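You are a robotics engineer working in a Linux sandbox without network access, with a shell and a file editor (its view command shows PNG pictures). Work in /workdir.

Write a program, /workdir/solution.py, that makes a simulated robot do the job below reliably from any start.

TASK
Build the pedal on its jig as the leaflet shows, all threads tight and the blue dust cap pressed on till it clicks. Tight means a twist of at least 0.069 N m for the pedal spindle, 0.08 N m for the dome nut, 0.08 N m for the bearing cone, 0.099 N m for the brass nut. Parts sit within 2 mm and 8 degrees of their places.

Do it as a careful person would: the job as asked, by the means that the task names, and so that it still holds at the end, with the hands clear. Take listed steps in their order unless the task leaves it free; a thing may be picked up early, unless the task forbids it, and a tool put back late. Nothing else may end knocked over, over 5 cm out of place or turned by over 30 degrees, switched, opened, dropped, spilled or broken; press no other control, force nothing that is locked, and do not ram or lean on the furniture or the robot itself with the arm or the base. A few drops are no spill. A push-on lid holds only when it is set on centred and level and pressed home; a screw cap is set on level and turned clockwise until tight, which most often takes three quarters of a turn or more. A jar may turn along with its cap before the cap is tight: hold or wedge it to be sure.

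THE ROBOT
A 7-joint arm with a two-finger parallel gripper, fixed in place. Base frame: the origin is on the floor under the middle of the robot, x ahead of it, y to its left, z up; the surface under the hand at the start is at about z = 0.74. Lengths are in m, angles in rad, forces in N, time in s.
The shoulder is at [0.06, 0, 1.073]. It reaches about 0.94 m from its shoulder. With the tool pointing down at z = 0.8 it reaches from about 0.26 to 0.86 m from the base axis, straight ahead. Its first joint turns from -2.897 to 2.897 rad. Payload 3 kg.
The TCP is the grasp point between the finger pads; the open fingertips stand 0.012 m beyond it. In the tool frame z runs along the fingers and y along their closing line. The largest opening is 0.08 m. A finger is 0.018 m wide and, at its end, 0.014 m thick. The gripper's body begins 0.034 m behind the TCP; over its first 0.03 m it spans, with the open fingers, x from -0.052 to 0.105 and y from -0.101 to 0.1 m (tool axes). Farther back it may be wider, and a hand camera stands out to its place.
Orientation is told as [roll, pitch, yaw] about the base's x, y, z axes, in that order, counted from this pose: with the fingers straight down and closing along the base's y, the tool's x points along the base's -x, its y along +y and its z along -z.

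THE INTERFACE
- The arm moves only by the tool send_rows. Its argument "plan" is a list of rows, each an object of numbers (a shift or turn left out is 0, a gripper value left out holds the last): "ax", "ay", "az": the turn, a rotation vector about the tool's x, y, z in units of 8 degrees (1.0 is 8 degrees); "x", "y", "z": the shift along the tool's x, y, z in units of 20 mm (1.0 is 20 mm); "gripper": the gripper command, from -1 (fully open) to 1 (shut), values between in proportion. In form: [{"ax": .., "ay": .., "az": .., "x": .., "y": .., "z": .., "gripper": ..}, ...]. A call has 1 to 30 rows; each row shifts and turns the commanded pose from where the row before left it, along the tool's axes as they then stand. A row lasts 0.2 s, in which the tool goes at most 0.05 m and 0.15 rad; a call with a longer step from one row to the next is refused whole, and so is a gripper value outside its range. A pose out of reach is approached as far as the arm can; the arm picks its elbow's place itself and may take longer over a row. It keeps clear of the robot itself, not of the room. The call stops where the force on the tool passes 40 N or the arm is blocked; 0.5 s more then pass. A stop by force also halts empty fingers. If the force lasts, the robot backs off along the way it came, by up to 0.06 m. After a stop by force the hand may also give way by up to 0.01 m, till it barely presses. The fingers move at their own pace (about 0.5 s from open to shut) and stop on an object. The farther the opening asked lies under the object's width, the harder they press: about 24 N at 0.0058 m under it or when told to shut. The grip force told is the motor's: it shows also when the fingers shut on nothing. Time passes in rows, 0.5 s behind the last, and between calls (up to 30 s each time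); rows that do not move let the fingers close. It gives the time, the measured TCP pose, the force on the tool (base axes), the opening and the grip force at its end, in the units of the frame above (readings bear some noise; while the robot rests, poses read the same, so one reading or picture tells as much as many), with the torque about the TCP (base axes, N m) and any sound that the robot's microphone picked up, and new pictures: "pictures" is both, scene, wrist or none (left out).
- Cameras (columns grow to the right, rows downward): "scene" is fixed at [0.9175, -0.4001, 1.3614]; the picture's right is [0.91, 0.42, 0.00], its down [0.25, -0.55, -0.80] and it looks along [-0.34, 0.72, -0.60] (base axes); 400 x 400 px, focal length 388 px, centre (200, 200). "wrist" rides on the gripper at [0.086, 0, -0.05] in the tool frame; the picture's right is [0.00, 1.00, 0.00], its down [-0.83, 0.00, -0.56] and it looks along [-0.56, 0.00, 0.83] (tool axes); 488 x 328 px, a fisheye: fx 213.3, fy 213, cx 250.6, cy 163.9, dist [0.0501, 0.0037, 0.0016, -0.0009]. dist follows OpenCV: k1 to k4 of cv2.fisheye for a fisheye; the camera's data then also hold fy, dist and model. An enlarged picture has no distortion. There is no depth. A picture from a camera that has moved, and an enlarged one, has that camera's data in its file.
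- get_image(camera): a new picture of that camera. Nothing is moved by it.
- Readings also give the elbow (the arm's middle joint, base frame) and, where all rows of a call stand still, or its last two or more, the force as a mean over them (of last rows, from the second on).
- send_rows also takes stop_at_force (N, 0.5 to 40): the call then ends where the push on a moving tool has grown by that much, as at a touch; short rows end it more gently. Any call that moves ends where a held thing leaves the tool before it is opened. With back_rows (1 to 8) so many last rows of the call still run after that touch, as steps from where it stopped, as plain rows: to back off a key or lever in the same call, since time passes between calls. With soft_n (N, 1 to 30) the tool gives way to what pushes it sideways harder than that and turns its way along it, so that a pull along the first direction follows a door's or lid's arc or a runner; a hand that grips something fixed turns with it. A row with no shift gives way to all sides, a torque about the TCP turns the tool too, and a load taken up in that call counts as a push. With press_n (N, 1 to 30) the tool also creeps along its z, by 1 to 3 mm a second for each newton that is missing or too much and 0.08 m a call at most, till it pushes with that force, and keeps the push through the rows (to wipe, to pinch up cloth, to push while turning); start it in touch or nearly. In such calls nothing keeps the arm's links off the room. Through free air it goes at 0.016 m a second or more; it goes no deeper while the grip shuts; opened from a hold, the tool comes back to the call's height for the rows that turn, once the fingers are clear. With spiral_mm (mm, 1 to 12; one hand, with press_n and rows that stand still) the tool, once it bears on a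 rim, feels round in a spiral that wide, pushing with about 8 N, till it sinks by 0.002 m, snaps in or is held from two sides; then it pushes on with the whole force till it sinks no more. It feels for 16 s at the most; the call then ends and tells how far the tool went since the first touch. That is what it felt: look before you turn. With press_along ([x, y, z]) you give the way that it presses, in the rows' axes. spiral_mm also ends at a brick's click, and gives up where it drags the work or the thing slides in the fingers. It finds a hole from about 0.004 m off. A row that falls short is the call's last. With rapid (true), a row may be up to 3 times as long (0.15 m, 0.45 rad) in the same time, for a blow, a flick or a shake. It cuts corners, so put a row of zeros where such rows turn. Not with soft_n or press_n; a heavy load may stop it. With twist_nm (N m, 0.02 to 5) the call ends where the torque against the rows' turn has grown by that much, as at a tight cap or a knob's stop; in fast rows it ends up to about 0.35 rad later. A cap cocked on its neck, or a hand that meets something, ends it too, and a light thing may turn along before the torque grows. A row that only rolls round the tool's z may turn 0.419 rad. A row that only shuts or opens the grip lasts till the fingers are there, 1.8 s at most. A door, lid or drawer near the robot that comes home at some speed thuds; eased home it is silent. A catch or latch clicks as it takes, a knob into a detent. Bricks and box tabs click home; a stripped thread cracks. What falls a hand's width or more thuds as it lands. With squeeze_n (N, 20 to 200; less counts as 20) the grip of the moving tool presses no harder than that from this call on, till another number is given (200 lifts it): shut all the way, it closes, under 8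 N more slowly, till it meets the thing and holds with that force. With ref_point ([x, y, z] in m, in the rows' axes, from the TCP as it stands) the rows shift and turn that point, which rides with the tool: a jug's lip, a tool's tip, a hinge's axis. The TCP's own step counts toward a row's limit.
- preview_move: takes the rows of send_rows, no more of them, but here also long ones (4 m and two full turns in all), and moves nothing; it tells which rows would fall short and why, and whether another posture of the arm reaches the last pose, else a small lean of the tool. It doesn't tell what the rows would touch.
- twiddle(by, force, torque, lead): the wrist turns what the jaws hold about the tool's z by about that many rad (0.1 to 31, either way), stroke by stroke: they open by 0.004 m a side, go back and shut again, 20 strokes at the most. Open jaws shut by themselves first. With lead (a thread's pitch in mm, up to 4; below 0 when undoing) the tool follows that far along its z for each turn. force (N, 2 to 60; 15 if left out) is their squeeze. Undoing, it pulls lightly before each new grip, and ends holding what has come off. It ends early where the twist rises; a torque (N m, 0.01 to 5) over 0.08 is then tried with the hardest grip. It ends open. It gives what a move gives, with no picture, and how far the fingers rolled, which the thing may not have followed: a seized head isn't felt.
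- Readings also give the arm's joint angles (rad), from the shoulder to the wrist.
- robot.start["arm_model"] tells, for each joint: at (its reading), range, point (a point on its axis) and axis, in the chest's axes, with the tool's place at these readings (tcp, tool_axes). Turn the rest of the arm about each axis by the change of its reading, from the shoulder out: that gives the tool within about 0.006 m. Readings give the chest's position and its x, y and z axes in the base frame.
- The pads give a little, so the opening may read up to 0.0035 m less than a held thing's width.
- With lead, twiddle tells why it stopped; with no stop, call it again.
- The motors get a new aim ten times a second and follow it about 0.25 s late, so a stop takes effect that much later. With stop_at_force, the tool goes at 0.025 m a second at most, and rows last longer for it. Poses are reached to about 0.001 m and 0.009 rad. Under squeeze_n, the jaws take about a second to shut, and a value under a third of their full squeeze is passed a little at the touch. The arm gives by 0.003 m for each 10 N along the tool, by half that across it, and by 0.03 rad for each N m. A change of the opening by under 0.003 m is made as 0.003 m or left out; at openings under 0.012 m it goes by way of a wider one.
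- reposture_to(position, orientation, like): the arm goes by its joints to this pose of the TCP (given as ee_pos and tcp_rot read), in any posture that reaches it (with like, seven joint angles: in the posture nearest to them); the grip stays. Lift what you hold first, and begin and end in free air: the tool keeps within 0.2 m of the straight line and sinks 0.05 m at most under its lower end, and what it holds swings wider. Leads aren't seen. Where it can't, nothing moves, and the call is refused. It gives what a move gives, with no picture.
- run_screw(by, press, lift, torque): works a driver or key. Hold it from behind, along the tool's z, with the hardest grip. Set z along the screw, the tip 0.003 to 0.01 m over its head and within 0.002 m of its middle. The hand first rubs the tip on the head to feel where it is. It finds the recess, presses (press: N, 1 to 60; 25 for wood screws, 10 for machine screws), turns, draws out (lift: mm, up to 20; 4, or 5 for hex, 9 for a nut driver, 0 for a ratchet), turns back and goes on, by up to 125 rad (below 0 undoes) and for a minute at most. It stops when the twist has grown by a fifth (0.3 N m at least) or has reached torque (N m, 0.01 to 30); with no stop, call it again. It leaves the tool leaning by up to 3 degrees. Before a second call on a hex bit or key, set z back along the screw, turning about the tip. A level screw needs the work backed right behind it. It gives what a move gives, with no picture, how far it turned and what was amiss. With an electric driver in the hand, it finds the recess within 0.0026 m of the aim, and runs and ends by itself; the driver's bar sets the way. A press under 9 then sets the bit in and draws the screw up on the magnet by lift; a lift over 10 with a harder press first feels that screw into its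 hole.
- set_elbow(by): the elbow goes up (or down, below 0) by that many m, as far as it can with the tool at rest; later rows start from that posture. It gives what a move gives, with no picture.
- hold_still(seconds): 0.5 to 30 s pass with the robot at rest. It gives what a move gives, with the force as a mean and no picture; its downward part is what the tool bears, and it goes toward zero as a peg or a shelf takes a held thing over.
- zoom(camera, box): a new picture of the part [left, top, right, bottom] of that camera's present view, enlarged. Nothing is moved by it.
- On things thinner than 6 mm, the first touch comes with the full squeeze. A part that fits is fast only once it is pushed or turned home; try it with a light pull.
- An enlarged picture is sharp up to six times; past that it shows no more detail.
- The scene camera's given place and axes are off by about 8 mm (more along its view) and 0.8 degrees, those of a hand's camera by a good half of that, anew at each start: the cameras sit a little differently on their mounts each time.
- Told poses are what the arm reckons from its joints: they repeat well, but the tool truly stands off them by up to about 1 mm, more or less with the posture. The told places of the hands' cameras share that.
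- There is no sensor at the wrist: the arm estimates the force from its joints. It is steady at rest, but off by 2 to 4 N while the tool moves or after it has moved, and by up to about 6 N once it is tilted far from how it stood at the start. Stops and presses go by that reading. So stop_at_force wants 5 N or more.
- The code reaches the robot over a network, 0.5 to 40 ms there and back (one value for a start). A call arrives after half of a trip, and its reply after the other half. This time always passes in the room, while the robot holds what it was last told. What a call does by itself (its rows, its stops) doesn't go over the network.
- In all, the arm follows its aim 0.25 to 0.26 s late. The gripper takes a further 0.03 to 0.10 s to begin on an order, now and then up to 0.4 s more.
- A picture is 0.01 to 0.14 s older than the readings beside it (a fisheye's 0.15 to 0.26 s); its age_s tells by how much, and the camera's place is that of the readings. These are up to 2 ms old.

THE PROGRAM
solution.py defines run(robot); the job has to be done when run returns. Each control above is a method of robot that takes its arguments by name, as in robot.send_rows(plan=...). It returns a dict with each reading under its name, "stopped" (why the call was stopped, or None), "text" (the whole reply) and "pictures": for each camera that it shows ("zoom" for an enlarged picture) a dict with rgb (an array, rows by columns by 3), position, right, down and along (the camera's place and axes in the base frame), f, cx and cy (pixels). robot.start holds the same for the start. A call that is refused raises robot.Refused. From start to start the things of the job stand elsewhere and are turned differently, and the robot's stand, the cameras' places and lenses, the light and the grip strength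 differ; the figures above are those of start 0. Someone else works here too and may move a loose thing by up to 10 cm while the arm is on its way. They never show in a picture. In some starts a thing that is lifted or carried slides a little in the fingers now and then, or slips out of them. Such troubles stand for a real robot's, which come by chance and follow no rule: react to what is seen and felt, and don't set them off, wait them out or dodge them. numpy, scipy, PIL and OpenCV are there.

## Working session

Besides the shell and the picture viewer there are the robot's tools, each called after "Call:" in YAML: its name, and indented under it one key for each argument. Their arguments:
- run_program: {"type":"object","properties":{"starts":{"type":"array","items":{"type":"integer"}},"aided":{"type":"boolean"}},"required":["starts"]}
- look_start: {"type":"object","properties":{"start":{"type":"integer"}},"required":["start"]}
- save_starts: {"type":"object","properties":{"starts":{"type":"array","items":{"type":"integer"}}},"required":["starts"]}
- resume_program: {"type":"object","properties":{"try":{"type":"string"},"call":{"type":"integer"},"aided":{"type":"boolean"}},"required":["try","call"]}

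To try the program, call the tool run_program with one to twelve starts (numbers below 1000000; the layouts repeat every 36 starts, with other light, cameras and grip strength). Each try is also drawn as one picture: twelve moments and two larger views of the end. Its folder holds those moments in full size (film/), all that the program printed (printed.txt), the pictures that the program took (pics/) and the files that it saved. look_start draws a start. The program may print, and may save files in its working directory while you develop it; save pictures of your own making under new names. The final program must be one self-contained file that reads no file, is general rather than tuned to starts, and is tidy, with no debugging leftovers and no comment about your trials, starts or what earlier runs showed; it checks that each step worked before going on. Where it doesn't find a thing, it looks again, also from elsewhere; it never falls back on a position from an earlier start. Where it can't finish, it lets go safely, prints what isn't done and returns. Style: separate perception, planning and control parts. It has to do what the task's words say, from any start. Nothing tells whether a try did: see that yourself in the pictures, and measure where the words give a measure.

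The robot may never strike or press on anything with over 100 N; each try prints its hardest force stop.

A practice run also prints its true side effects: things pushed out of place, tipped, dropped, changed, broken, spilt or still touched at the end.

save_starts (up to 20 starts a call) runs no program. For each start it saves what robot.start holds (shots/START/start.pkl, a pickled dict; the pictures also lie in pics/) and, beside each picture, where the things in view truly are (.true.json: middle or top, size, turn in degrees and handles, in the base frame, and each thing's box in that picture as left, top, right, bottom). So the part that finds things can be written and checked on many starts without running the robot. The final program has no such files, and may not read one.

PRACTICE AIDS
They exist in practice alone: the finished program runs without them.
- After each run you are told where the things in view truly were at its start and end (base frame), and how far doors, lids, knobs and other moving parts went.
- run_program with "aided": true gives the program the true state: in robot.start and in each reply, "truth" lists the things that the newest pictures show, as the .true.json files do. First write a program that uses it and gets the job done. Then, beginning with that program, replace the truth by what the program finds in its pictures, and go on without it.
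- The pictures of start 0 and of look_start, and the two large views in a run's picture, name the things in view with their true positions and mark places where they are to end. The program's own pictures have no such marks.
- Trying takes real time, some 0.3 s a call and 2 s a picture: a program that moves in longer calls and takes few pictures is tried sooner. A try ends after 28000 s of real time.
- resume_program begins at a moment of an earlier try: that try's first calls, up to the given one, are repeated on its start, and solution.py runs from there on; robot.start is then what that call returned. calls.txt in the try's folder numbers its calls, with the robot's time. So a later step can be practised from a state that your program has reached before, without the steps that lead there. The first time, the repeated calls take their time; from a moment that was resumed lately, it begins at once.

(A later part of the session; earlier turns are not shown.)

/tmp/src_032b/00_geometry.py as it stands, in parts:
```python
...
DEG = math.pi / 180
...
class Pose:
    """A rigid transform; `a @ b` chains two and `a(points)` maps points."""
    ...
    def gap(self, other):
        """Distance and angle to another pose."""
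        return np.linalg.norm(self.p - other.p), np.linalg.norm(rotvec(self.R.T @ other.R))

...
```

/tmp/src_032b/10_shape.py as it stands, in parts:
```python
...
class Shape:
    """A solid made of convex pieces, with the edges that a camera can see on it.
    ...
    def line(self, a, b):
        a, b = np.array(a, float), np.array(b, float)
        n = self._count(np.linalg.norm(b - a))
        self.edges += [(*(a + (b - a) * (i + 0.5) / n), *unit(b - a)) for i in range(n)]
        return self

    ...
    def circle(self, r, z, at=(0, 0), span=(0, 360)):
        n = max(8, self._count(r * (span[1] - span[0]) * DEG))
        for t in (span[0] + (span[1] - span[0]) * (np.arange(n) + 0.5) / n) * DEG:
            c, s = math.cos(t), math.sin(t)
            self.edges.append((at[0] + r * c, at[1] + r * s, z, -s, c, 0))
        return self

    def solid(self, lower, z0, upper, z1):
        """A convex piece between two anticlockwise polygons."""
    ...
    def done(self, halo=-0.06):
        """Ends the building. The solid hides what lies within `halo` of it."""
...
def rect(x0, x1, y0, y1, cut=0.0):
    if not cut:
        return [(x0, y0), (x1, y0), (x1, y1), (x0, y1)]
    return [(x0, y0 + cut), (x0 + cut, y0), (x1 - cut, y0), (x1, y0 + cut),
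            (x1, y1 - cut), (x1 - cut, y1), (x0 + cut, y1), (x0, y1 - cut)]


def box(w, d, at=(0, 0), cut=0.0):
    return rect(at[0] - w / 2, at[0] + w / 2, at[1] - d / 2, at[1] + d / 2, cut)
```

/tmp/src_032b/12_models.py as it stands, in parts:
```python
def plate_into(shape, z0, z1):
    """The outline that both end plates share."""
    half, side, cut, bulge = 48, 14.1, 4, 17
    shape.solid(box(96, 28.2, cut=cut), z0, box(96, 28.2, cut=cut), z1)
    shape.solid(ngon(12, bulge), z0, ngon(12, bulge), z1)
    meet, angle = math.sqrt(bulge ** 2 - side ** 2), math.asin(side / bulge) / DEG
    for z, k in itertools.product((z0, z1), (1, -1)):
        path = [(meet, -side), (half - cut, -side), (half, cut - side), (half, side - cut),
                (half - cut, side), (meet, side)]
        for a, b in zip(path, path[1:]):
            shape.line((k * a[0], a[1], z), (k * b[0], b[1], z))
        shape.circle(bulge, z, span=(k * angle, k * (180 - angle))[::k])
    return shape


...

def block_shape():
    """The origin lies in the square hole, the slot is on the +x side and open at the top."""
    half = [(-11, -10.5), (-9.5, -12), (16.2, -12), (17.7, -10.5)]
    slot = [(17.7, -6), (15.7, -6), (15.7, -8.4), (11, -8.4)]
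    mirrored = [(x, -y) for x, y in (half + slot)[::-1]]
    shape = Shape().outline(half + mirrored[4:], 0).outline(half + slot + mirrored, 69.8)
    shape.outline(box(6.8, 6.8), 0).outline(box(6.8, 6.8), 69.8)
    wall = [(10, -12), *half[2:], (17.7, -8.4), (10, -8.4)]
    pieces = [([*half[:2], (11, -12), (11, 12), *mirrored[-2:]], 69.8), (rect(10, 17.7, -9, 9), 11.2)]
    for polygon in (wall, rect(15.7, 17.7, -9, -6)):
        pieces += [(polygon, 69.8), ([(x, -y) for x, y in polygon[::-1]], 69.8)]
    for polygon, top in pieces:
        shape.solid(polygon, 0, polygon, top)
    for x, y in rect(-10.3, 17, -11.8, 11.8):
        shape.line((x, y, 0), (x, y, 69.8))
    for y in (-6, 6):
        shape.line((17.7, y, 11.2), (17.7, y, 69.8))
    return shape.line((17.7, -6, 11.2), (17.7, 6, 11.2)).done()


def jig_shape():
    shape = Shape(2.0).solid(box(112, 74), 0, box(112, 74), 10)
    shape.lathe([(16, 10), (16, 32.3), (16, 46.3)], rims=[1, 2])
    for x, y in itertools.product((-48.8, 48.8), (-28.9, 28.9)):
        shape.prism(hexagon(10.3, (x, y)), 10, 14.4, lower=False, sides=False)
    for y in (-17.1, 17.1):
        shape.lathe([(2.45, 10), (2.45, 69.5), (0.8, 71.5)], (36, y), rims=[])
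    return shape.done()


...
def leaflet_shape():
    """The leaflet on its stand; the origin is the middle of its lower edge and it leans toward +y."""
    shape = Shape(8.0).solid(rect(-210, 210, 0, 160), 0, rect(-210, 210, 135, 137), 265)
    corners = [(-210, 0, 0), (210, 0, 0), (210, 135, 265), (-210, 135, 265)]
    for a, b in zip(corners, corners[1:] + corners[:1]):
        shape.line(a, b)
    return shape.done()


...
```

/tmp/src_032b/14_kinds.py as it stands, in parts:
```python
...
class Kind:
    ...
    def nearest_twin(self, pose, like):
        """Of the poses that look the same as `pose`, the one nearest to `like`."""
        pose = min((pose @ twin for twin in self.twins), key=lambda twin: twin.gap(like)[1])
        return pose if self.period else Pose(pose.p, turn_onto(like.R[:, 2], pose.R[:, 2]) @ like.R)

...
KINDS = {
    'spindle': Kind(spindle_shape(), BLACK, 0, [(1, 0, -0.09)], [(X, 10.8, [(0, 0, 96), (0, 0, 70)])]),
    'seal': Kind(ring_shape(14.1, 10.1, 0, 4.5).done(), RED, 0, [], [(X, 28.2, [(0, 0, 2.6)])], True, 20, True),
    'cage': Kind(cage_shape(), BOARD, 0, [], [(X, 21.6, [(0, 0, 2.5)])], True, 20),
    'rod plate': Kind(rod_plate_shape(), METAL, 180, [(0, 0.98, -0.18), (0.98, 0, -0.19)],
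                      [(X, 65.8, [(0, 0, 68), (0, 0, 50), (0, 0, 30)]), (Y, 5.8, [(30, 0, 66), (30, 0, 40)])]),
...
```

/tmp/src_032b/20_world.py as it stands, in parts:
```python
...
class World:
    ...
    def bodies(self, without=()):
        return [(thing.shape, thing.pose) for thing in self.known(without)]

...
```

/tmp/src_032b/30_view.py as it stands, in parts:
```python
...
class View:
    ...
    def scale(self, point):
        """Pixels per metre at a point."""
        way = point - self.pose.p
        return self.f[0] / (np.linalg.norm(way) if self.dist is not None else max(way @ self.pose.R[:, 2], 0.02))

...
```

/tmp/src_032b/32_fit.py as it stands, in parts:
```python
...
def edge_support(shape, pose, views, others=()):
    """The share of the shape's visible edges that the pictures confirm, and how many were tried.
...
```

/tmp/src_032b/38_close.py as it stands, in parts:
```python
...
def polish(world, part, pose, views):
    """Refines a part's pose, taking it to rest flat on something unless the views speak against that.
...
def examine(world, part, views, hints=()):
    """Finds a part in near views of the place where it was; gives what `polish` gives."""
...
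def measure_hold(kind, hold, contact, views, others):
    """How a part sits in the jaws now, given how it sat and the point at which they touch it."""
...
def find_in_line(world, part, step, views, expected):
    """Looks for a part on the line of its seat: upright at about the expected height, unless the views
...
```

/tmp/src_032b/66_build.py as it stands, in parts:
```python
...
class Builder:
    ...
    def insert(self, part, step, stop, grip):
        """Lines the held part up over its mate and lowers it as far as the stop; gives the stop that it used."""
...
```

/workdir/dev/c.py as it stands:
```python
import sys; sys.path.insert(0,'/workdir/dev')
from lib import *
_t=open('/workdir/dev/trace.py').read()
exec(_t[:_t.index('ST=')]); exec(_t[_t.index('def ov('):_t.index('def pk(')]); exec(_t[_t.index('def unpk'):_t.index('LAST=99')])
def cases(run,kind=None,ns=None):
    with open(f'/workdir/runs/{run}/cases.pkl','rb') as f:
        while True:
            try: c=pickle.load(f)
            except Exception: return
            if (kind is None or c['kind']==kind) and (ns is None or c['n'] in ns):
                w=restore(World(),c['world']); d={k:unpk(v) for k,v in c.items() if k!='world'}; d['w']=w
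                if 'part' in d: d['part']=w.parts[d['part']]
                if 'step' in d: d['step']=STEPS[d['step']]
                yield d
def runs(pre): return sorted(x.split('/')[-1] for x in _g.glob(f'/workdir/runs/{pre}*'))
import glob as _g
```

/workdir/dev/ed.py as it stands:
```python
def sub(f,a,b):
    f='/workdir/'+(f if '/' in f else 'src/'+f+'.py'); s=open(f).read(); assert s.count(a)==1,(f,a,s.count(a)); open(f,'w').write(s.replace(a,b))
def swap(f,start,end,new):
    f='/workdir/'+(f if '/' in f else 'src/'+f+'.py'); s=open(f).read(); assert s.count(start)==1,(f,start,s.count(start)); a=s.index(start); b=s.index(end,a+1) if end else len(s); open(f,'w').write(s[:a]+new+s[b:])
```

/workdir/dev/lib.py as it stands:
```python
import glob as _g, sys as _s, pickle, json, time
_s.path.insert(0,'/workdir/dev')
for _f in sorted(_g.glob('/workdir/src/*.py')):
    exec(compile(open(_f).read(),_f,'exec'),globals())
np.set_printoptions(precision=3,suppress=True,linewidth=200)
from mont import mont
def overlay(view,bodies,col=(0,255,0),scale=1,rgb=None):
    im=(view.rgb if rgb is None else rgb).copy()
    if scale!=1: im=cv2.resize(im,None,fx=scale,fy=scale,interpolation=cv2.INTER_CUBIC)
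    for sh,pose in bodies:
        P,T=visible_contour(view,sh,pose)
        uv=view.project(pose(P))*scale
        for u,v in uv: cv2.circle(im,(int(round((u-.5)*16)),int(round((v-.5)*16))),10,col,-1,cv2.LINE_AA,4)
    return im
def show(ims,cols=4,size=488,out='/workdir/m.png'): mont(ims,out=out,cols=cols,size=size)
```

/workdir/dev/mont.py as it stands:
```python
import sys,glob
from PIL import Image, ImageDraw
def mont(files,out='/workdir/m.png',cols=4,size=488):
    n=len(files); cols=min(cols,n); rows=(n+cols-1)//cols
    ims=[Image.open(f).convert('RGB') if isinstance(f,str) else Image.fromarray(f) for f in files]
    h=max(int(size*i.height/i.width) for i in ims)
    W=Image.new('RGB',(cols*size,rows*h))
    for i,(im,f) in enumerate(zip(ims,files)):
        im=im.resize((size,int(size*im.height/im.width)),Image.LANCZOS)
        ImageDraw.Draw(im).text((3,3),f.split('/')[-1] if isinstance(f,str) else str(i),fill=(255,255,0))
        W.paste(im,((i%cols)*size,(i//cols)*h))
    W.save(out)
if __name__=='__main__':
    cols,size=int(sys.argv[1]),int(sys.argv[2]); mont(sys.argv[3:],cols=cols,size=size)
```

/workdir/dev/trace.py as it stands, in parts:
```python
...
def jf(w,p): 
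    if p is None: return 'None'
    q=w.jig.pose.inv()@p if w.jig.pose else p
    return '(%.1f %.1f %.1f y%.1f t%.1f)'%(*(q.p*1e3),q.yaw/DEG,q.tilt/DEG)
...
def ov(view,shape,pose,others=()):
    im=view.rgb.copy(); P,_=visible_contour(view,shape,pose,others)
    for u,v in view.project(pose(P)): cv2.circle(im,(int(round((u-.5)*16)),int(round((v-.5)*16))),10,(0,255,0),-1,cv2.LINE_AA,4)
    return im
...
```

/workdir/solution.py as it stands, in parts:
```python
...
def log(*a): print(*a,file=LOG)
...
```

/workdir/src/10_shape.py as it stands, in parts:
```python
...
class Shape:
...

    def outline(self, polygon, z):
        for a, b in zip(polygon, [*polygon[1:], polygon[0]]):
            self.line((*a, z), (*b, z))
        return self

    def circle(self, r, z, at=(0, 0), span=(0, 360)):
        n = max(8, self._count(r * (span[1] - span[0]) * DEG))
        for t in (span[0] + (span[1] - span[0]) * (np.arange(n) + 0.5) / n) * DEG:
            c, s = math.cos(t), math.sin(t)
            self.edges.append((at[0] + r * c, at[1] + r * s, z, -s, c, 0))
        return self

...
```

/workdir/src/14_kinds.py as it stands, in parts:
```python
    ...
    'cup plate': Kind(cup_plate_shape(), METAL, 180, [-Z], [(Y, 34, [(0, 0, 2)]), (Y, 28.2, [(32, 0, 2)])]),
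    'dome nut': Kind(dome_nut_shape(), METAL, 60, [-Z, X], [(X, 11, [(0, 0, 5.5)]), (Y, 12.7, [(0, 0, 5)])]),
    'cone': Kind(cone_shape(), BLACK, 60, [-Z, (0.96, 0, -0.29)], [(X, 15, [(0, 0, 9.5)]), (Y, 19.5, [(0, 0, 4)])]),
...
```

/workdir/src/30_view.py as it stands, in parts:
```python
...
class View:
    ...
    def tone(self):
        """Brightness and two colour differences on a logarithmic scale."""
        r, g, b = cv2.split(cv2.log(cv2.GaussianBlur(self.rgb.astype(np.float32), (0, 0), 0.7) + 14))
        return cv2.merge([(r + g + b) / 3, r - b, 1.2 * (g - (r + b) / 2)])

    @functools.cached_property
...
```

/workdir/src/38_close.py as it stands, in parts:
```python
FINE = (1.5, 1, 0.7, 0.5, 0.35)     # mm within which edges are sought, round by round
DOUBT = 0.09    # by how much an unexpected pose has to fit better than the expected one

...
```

```bash
cd /workdir/dev && python - <<'EOF'
from ed import *
sub('../workdir/dev/lib.py'.replace('../workdir/',''),"sorted(_g.glob('/workdir/src/*.py'))","sorted(_g.glob(__import__('os').environ.get('SRC','/workdir/src')+'/*.py'))")
swap('12_models','def block_shape','def jig_shape','''def block_shape():
    """The origin lies in the square hole, the slot is on the +x side and open at the top."""
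    half = [(-11, -10.5), (-9.5, -12), (16.2, -12), (17.7, -10.5)]
    slot = [(17.7, -6), (15.7, -6), (15.7, -8.4), (11, -8.4)]

    def mirrored(polygon):
        return [(x, -y) for x, y in polygon[::-1]]

    shape = Shape().outline(half + mirrored(half), 0).outline(half + slot + mirrored(half + slot), 69.8)
    shape.outline(box(6.8, 6.8), 0).outline(box(6.8, 6.8), 69.8)
    back = [*half[:2], (11, -12)]
    pieces = [(back + mirrored(back), 0, 69.8), (rect(10, 17.7, -9, 9), 0, 11.2)]
    for polygon, *span in (([(10, -12), *half[2:], (17.7, -8.4), (10, -8.4)], 0, 69.8),
                           (rect(15.7, 17.7, -9, -6), 0, 69.8), (rect(-8, 14.5, -12.8, -11), 3.2, 66.8)):
        pieces += [(polygon, *span), (mirrored(polygon), *span)]
    for polygon, bottom, top in pieces:
        shape.solid(polygon, bottom, polygon, top)
    for x, y in half + mirrored(half):
        shape.line((x, y, 0), (x, y, 69.8))
    shape.path([(17.7, -6, 69.8), (17.7, -6, 11.2), (17.7, 6, 11.2), (17.7, 6, 69.8)])
    for x, y, z in itertools.product((-3, 9.5), (-12.8, 12.8), 6.65 + 9.45 * np.arange(7)):
        tread = [(u, y, v) for u, v in box(10, 6.9, (x, z))]
        shape.path(tread + tread[:1])
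    return shape.done()


''')
swap('10_shape','    def outline(','    def circle(','''    def path(self, points):
        for a, b in zip(points, points[1:]):
            self.line(a, b)
        return self

    def outline(self, polygon, z):
        return self.path([(*q, z) for q in [*polygon, polygon[0]]])

''')
sub('10_shape','''        path = [(meet, -side), (half - cut, -side), (half, cut - side), (half, side - cut),
                (half - cut, side), (meet, side)]
        for a, b in zip(path, path[1:]):
            shape.line((k * a[0], a[1], z), (k * b[0], b[1], z))
''','''        end = [(meet, -side), (half - cut, -side), (half, cut - side), (half, side - cut), (half - cut, side),
               (meet, side)]
        shape.path([(k * x, y, z) for x, y in end])
''') if 0 else None
sub('12_models','''        path = [(meet, -side), (half - cut, -side), (half, cut - side), (half, side - cut),
                (half - cut, side), (meet, side)]
        for a, b in zip(path, path[1:]):
            shape.line((k * a[0], a[1], z), (k * b[0], b[1], z))
''','''        end = [(meet, -side), (half - cut, -side), (half, cut - side), (half, side - cut), (half - cut, side),
               (meet, side)]
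        shape.path([(k * x, y, z) for x, y in end])
''') if 'def plate_into' in open('/workdir/src/12_models.py').read() else print('in 10')
sub('12_models','''    corners = [(-210, 0, 0), (210, 0, 0), (210, 135, 265), (-210, 135, 265)]
    for a, b in zip(corners, corners[1:] + corners[:1]):
        shape.line(a, b)
    return shape.done()
''','''    return shape.path([(-210, 0, 0), (210, 0, 0), (210, 135, 265), (-210, 135, 265), (-210, 0, 0)]).done()
''')
EOF
grep -n "def plate_into" ../src/*.py
cat > reg.py <<'EOF'
# reg.py tag prefix [names] [kinds]: reruns recorded cases
from c import *
import sys
tag,pre=sys.argv[1:3]; names=sys.argv[3].split(',') if len(sys.argv)>3 and sys.argv[3] else None; kinds=sys.argv[4].split(',') if len(sys.argv)>4 else ('examine','line','confirm','hold')
out={}
for r in runs(pre):
    seen={}
    for c in cases(r):
        if c['kind'] not in kinds or names and c['part'].name not in names: continue
        w,part=c['w'],c['part']; k=(c['kind'],part.name); seen[k]=seen.get(k,0)+1
        if seen[k]>(99 if part.name in('block','cone') else 3 if part.name=='dome nut' else 2): continue
        t=time.process_time()
        if c['kind']=='examine': res=examine(w,part,c['views'])
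        elif c['kind']=='confirm': part.pose=c['before']; res=polish(w,part,c['before'],c['views'])
        elif c['kind']=='line': res=(*find_in_line(w,part,c['step'],c['views'],c['expected']),True)
        else:
            T=c['views'][0].tool; o=w.bodies(); h=T@measure_hold(part.kind,c['hold'],c['contact'],c['views'],o); res=(edge_support(part.shape,h,c['views'],o)[0],h,True)
        out[r,c['n']]=dict(kind=c['kind'],name=part.name,s=res[0],p=res[1].p,R=res[1].R,flat=res[2],txt=jf(w,res[1]),t=time.process_time()-t,nv=len(c['views']))
pickle.dump(out,open(f'/tmp/reg_{tag}.pkl','wb'))
EOF
cat > regcmp.py <<'EOF'
from lib import *
import sys,collections
a,b=[pickle.load(open(f'/tmp/reg_{t}.pkl','rb')) for t in sys.argv[1:3]]
g=collections.defaultdict(list)
for k in a:
    if k in b:
        x,y=a[k],b[k]; kind=KINDS[x['name']]; P,Q=Pose(x['p'],x['R']),Pose(y['p'],y['R']); Q=kind.nearest_twin(Q,P)
        d=np.linalg.norm(P(kind.shape.centre)-Q(kind.shape.centre))*1e3; an=P.gap(Q)[1]/DEG
        g[x['kind'],x['name']].append((x['s'],y['s'],d,x['flat'],y['flat'],x['t'],y['t']))
        if d>0.8 or an>6 or (x['s']>0.42)!=(y['s']>0.42): print(k[0][9:],k[1],x['kind'],x['name'],x['nv'],'%.2f %.2f'%(x['s'],y['s']),x['flat'],y['flat'],x['txt'],y['txt'])
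for k in sorted(g):
    v=np.array(g[k],float); print(k,len(v),'mean %.2f %.2f min %.2f %.2f d%.2f flat %.2f %.2f t %.1f %.1f'%(*v[:,:2].mean(0),*v[:,:2].min(0),np.median(v[:,2]),*v[:,3:].mean(0)))
EOF
python - <<'EOF'
import sys; sys.path.insert(0,'/workdir/dev')
from ed import *
sub('30_view','''        """Brightness and two colour differences on a logarithmic scale."""
        r, g, b = cv2.split(cv2.log(cv2.GaussianBlur(self.rgb.astype(np.float32), (0, 0), 0.7) + 14))
        return cv2.merge([(r + g + b) / 3, r - b, 1.2 * (g - (r + b) / 2)])
''','''        """Brightness and two colour differences on a logarithmic scale; the latter fade in the grainy darks."""
        smooth = cv2.GaussianBlur(self.rgb.astype(np.float32), (0, 0), 0.7)
        r, g, b = cv2.split(1.3 * cv2.log(smooth + 70))
        return cv2.merge([cv2.log(smooth + 14).mean(2), r - b, 1.2 * (g - (r + b) / 2)])
''')
EOF
export OMP_NUM_THREADS=1; time (SRC=/tmp/src_032b python reg.py old 032 & python reg.py new 032; wait); python regcmp.py old new
```

```text
../src/12_models.py:1:def plate_into(shape, z0, z1):
42 21 hold dome nut 1 0.62 0.70 True True (280.2 -180.3 20.0 y-168.9 t2.9) (279.6 -176.4 16.2 y-169.2 t22.8)
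42 60 hold block 2 0.84 0.84 True True (-29.0 -1.4 152.3 y-179.5 t0.3) (-29.4 -1.3 150.4 y-179.3 t0.1)
44 5 examine rod plate 1 0.62 0.61 False False (-347.3 -139.0 22.9 y159.3 t99.2) (-348.0 -138.7 22.1 y159.3 t99.2)
44 61 examine block 1 0.77 0.85 False False (81.5 -187.6 -1.3 y113.3 t0.3) (81.9 -188.3 -0.1 y112.2 t0.1)
44 69 hold block 2 0.74 0.74 True True (-28.9 -1.6 154.8 y-179.7 t0.9) (-29.3 -1.4 154.1 y-179.6 t0.2)
45 2 examine block 1 0.71 0.85 False False (101.4 -232.9 12.1 y176.0 t90.0) (99.1 -162.7 12.9 y-3.8 t90.2)
45 3 examine block 2 0.63 0.70 False False (97.4 -231.8 9.0 y158.2 t90.0) (101.2 -232.3 12.6 y176.1 t90.0)
45 4 confirm block 3 0.50 0.48 False False (102.4 -162.3 8.8 y-5.4 t90.0) (96.3 -233.0 10.4 y48.7 t90.1)
45 6 examine block 2 0.58 0.74 False False (95.6 -229.9 12.1 y-19.7 t89.8) (94.4 -231.9 13.1 y-4.0 t90.1)
45 9 examine block 1 0.17 0.16 False False (-69.5 107.9 69.8 y85.1 t180.0) (-78.7 120.4 12.8 y161.5 t90.0)
45 10 examine block 2 0.24 0.11 False False (-65.0 110.3 0.2 y45.0 t0.2) (-64.7 110.8 70.3 y17.1 t180.0)
45 11 examine block 3 0.25 0.10 True False (-64.5 110.1 -0.4 y11.9 t0.1) (-66.1 111.2 69.5 y111.9 t180.0)
45 44 line block 2 0.11 0.09 True True (31.0 0.2 67.2 y0.2 t0.6) (31.2 -0.0 67.2 y0.7 t0.6)
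45 53 hold block 1 0.74 0.62 True True (-100.0 -140.8 22.1 y87.2 t5.6) (-100.2 -143.4 22.0 y87.6 t3.7)
45 57 hold block 2 0.64 0.64 True True (31.6 0.8 156.6 y-0.1 t0.9) (31.4 0.5 155.7 y-1.0 t0.6)
45 60 examine block 1 0.68 0.82 False True (-14.6 -132.2 1.7 y23.8 t0.8) (-14.3 -131.3 0.0 y22.8 t0.1)
45 62 hold block 2 0.67 0.70 True True (-28.1 0.6 154.5 y179.3 t0.5) (-27.2 0.5 153.4 y-179.9 t0.3)
52 2 examine dome nut 1 0.04 0.01 True True (98.6 -150.2 5.6 y149.2 t90.0) (97.9 -150.2 5.6 y148.5 t90.0)
52 3 examine dome nut 2 0.02 0.00 True True (97.0 -150.2 5.6 y147.2 t90.0) (98.8 -160.0 5.6 y150.6 t90.0)
73 2 examine block 1 0.77 0.85 False False (-44.2 -68.2 15.8 y4.0 t90.1) (-45.4 -137.5 17.6 y105.3 t90.0)
73 3 examine block 2 0.62 0.80 False False (-38.9 -69.8 10.7 y-180.0 t90.1) (-45.3 -67.6 17.4 y84.7 t90.1)
73 4 confirm block 3 0.56 0.82 True False (-45.8 -70.4 10.8 y-176.1 t90.0) (-45.6 -137.1 17.8 y-154.1 t90.0)
73 5 hold block 1 0.36 0.47 True True (-139.1 -180.2 20.5 y176.9 t4.2) (-130.1 -180.9 17.4 y176.8 t9.1)
73 37 hold block 2 0.63 0.60 True True (29.5 0.6 154.6 y-0.0 t0.8) (28.9 0.3 153.3 y-0.4 t0.5)
73 42 hold block 2 0.60 0.67 True True (-30.9 -0.0 155.4 y-179.5 t0.3) (-30.1 -0.2 154.0 y-179.3 t0.8)
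73 45 examine reflector 1 0.72 0.72 False False (118.8 11.1 9.6 y-4.3 t2.4) (121.7 13.9 7.8 y-1.8 t0.2)
75 35 examine block 1 0.74 0.85 False True (92.7 -105.5 8.6 y-76.1 t0.7) (90.9 -104.3 10.0 y-76.1 t0.1)
77 10 examine block 2 0.67 0.75 False True (176.2 -227.6 18.7 y38.6 t89.9) (158.1 -159.9 12.9 y-163.9 t89.7)
77 11 confirm block 3 0.61 0.78 False True (157.8 -160.3 12.0 y-164.1 t90.0) (158.1 -159.9 12.8 y-164.0 t89.8)
77 12 examine block 1 0.80 0.83 True False (159.0 -159.5 12.1 y-164.0 t90.1) (158.5 -159.8 12.7 y-164.1 t89.9)
77 13 confirm block 2 0.59 0.66 False True (159.0 -159.6 11.8 y-164.1 t90.2) (158.3 -159.8 12.1 y-164.1 t89.9)
77 15 examine block 1 0.67 0.77 False True (-363.1 -123.0 1.3 y22.7 t0.7) (-362.7 -122.1 -0.1 y21.7 t0.1)
77 63 examine block 1 0.75 0.85 False True (-21.3 -109.3 -1.7 y50.0 t0.3) (-21.7 -110.2 -0.1 y48.3 t0.2)
77 66 hold block 2 0.63 0.62 True True (31.3 -1.0 155.6 y-0.3 t1.0) (30.9 -0.9 154.7 y-0.8 t0.6)
77 71 hold block 2 0.59 0.62 True True (-29.4 -0.0 155.0 y-179.6 t0.4) (-28.7 -0.0 153.8 y179.8 t0.7)
77 73 hold block 2 0.58 0.60 True True (-28.8 0.5 155.0 y-179.5 t0.4) (-28.0 0.5 153.8 y180.0 t0.5)
77 76 examine reflector 1 0.72 0.76 True False (136.5 -9.2 10.0 y-1.3 t0.2) (135.4 -7.5 7.9 y-2.5 t0.2)
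77 158 line reflector 2 0.65 0.54 True True (44.3 -0.3 78.8 y5.4 t0.1) (45.1 0.0 81.1 y-0.4 t0.1)
77 159 line reflector 3 0.66 0.62 True True (40.9 -2.3 77.0 y-5.1 t1.0) (45.1 0.0 77.0 y-5.5 t0.6)
77 227 confirm cage 2 0.42 0.49 True True (-156.6 -176.7 22.5 y-135.3 t0.3) (-156.6 -176.7 22.5 y-135.0 t0.3)
79 11 examine dome nut 1 0.09 0.06 True True (8.8 -38.3 5.5 y81.2 t90.0) (10.0 -38.3 5.5 y91.6 t90.0)
79 12 examine dome nut 2 0.20 0.16 True True (7.1 -38.3 4.3 y64.8 t90.0) (10.7 -39.0 5.0 y178.8 t90.0)
79 45 hold block 2 0.60 0.61 True True (29.3 1.1 154.5 y0.0 t0.6) (28.7 1.2 153.2 y0.1 t0.6)
79 50 hold block 2 0.55 0.65 True True (-30.8 1.7 156.6 y179.5 t0.3) (-28.0 1.4 150.2 y177.9 t1.9)
79 52 hold block 2 0.53 0.56 True True (-30.9 2.1 156.0 y-179.7 t0.2) (-28.4 1.7 155.7 y178.4 t1.4)
84 2 examine block 1 0.66 0.77 True True (4.4 100.7 0.1 y1.2 t0.1) (5.4 101.5 -0.1 y-0.4 t0.1)
84 4 hold block 1 0.80 0.56 True True (-3.8 -137.1 20.5 y-2.1 t0.4) (-3.3 -137.4 21.0 y-2.4 t1.1)
84 50 hold block 2 0.61 0.57 True True (31.5 -1.8 155.1 y0.1 t0.5) (31.0 -2.0 154.0 y-0.2 t0.6)
84 52 hold block 2 0.61 0.53 True True (31.5 -0.9 154.3 y-0.2 t0.7) (31.2 -0.7 153.5 y-0.4 t0.7)
84 57 hold block 2 0.59 0.60 True True (-30.3 -0.1 156.2 y-179.6 t0.1) (-29.6 0.0 155.1 y-179.7 t0.9)
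84 60 examine reflector 1 0.72 0.72 False True (139.1 -5.1 7.2 y176.7 t6.0) (131.3 1.1 10.6 y0.0 t0.1)
86 2 examine block 1 0.68 0.79 False True (-39.3 97.1 1.6 y25.4 t0.7) (-38.9 98.1 -0.1 y24.3 t0.1)
86 38 examine block 1 0.67 0.79 False False (292.2 -184.7 1.8 y-13.0 t0.8) (293.1 -184.2 0.1 y-13.9 t0.1)
86 39 examine block 2 0.64 0.74 True True (292.4 -184.6 0.6 y-12.6 t0.1) (293.0 -184.1 0.0 y-13.8 t0.0)
86 41 hold block 2 0.62 0.61 True True (28.9 0.1 155.8 y-0.4 t1.3) (28.2 0.1 154.4 y-0.7 t0.5)
86 51 examine reflector 1 0.77 0.74 False False (118.1 1.4 9.6 y-3.7 t3.5) (117.4 0.7 8.9 y-2.8 t3.2)
91 38 examine block 1 0.66 0.83 False False (-62.1 133.0 1.6 y-96.3 t0.8) (-61.6 132.5 -0.0 y-97.0 t0.1)
91 41 hold block 2 0.57 0.58 True True (-29.6 0.1 154.4 y179.4 t0.5) (-29.1 0.3 153.4 y179.2 t0.7)
('confirm', 'barrel') 11 mean 0.82 0.82 min 0.69 0.69 d0.01 flat 1.00 1.00 t 0.1 0.2
('confirm', 'block') 32 mean 0.72 0.77 min 0.50 0.48 d0.32 flat 0.88 0.91 t 0.3 0.3
('confirm', 'brass nut') 1 mean 0.75 0.76 min 0.75 0.76 d0.12 flat 1.00 1.00 t 0.1 0.1
('confirm', 'cage') 12 mean 0.78 0.79 min 0.42 0.49 d0.08 flat 1.00 1.00 t 0.2 0.2
('confirm', 'cap') 7 mean 0.82 0.82 min 0.68 0.68 d0.05 flat 1.00 1.00 t 0.1 0.2
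('confirm', 'cone') 1 mean 0.92 0.91 min 0.92 0.91 d0.01 flat 1.00 1.00 t 0.1 0.2
('confirm', 'cup plate') 1 mean 0.82 0.82 min 0.82 0.82 d0.02 flat 1.00 1.00 t 0.3 0.3
('confirm', 'dome nut') 11 mean 0.83 0.82 min 0.77 0.77 d0.02 flat 1.00 1.00 t 0.2 0.2
('confirm', 'reflector') 21 mean 0.80 0.80 min 0.75 0.75 d0.18 flat 1.00 1.00 t 0.1 0.2
('confirm', 'rod plate') 13 mean 0.83 0.83 min 0.65 0.64 d0.02 flat 0.69 0.69 t 0.3 0.3
('confirm', 'seal') 13 mean 0.90 0.91 min 0.81 0.82 d0.06 flat 1.00 1.00 t 0.1 0.2
('confirm', 'spindle') 11 mean 0.84 0.83 min 0.79 0.78 d0.01 flat 1.00 1.00 t 0.2 0.2
('confirm', 'washer') 1 mean 0.81 0.80 min 0.81 0.80 d0.02 flat 1.00 1.00 t 0.1 0.1
('examine', 'barrel') 11 mean 0.81 0.80 min 0.68 0.67 d0.01 flat 0.91 0.91 t 0.3 0.3
('examine', 'block') 53 mean 0.71 0.77 min 0.17 0.10 d0.54 flat 0.66 0.70 t 0.9 1.1
('examine', 'brass nut') 1 mean 0.85 0.88 min 0.85 0.88 d0.06 flat 1.00 1.00 t 0.3 0.3
('examine', 'cage') 13 mean 0.81 0.82 min 0.72 0.79 d0.03 flat 1.00 1.00 t 0.3 0.3
('examine', 'cap') 8 mean 0.82 0.82 min 0.75 0.74 d0.05 flat 1.00 1.00 t 0.3 0.3
('examine', 'cone') 1 mean 0.91 0.89 min 0.91 0.89 d0.00 flat 1.00 1.00 t 0.4 0.4
('examine', 'cup plate') 1 mean 0.85 0.84 min 0.85 0.84 d0.01 flat 1.00 1.00 t 0.4 0.4
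('examine', 'dome nut') 24 mean 0.67 0.66 min 0.01 0.00 d0.01 flat 1.00 1.00 t 0.3 0.3
('examine', 'reflector') 22 mean 0.73 0.74 min 0.68 0.67 d0.05 flat 0.68 0.73 t 0.3 0.3
('examine', 'rod plate') 16 mean 0.85 0.85 min 0.62 0.61 d0.02 flat 0.56 0.56 t 0.6 0.6
('examine', 'seal') 13 mean 0.89 0.89 min 0.83 0.83 d0.04 flat 0.92 0.92 t 0.3 0.3
('examine', 'spindle') 11 mean 0.83 0.82 min 0.73 0.71 d0.01 flat 1.00 1.00 t 0.4 0.4
('examine', 'washer') 1 mean 0.86 0.86 min 0.86 0.86 d0.01 flat 1.00 1.00 t 0.3 0.2
('hold', 'barrel') 11 mean 0.90 0.90 min 0.82 0.82 d0.01 flat 1.00 1.00 t 0.1 0.2
('hold', 'block') 36 mean 0.66 0.64 min 0.36 0.47 d1.10 flat 1.00 1.00 t 0.2 0.2
('hold', 'brass nut') 1 mean 0.99 0.99 min 0.99 0.99 d0.05 flat 1.00 1.00 t 0.1 0.1
('hold', 'cage') 12 mean 0.86 0.86 min 0.84 0.84 d0.02 flat 1.00 1.00 t 0.1 0.1
('hold', 'cap') 7 mean 0.85 0.85 min 0.70 0.69 d0.04 flat 1.00 1.00 t 0.1 0.1
('hold', 'cone') 2 mean 1.00 1.00 min 1.00 1.00 d0.00 flat 1.00 1.00 t 0.1 0.2
('hold', 'cup plate') 1 mean 0.85 0.85 min 0.85 0.85 d0.01 flat 1.00 1.00 t 0.2 0.2
('hold', 'dome nut') 10 mean 0.80 0.79 min 0.62 0.70 d0.01 flat 1.00 1.00 t 0.1 0.1
('hold', 'reflector') 6 mean 0.88 0.88 min 0.86 0.82 d0.10 flat 1.00 1.00 t 0.1 0.1
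('hold', 'rod plate') 13 mean 0.82 0.82 min 0.68 0.70 d0.02 flat 1.00 1.00 t 0.2 0.2
('hold', 'seal') 15 mean 0.85 0.86 min 0.80 0.80 d0.03 flat 1.00 1.00 t 0.1 0.1
('hold', 'spindle') 11 mean 0.75 0.74 min 0.72 0.72 d0.02 flat 1.00 1.00 t 0.2 0.2
('hold', 'washer') 1 mean 0.96 0.96 min 0.96 0.96 d0.01 flat 1.00 1.00 t 0.1 0.1
('line', 'barrel') 11 mean 0.86 0.86 min 0.81 0.82 d0.00 flat 1.00 1.00 t 0.3 0.3
('line', 'block') 24 mean 0.68 0.73 min 0.10 0.08 d0.30 flat 1.00 1.00 t 0.6 0.7
('line', 'brass nut') 2 mean 0.86 0.86 min 0.84 0.83 d0.02 flat 1.00 1.00 t 0.5 0.6
('line', 'cage') 12 mean 0.74 0.74 min 0.37 0.38 d0.02 flat 1.00 1.00 t 0.2 0.3
('line', 'cap') 2 mean 0.75 0.76 min 0.75 0.75 d0.04 flat 1.00 1.00 t 0.4 0.4
('line', 'cone') 4 mean 0.91 0.90 min 0.87 0.87 d0.01 flat 1.00 1.00 t 1.0 1.1
('line', 'cup plate') 1 mean 0.86 0.86 min 0.86 0.86 d0.01 flat 1.00 1.00 t 0.5 0.5
('line', 'dome nut') 3 mean 0.79 0.78 min 0.73 0.71 d0.08 flat 1.00 1.00 t 0.6 0.7
('line', 'reflector') 2 mean 0.65 0.58 min 0.65 0.54 d3.52 flat 1.00 1.00 t 0.5 0.5
('line', 'rod plate') 11 mean 0.82 0.82 min 0.79 0.78 d0.00 flat 1.00 1.00 t 0.6 0.6
('line', 'seal') 11 mean 0.87 0.86 min 0.66 0.67 d0.03 flat 1.00 1.00 t 0.3 0.3
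('line', 'spindle') 22 mean 0.78 0.78 min 0.63 0.63 d0.02 flat 1.00 1.00 t 0.3 0.3
('line', 'washer') 1 mean 0.85 0.85 min 0.85 0.85 d0.01 flat 1.00 1.00 t 0.2 0.2
real	3m29.783s
user	6m32.869s
sys	0m2.892s
```

```bash
cd /workdir/dev && cat > show.py <<'EOF'
# show.py tag run:n[:view] ...  overlays the regression result
from c import *
from mont import mont
import sys
ims=[]
for a in sys.argv[2:]:
    r,n,*vi=a.split(':'); pre,r=(r.split('_') if '_' in r else ('032',r)); run=f'{pre}_start{r}'
    c=next(cases(run,None,[int(n)]))
    for tag in sys.argv[1].split(','):
        if tag=='rec': p=c['out'] if c['kind']!='hold' else c['views'][0].tool@c['out']
        else: d=pickle.load(open(f'/tmp/reg_{tag}.pkl','rb'))[run,int(n)]; p=Pose(d['p'],d['R'])
        for v in ([c['views'][int(vi[0])]] if vi else c['views']):
            v2=copy.copy(v); v2.rgb=(255*(v.rgb/255.)**0.6).astype(np.uint8); ims.append(ov(v2,c['part'].shape,p,c['w'].bodies([c['part']])))
mont(ims,cols=4,size=488)
EOF
python show.py old,new 77:66 79:50 84:4 73:5
```

```text
(no output)
```

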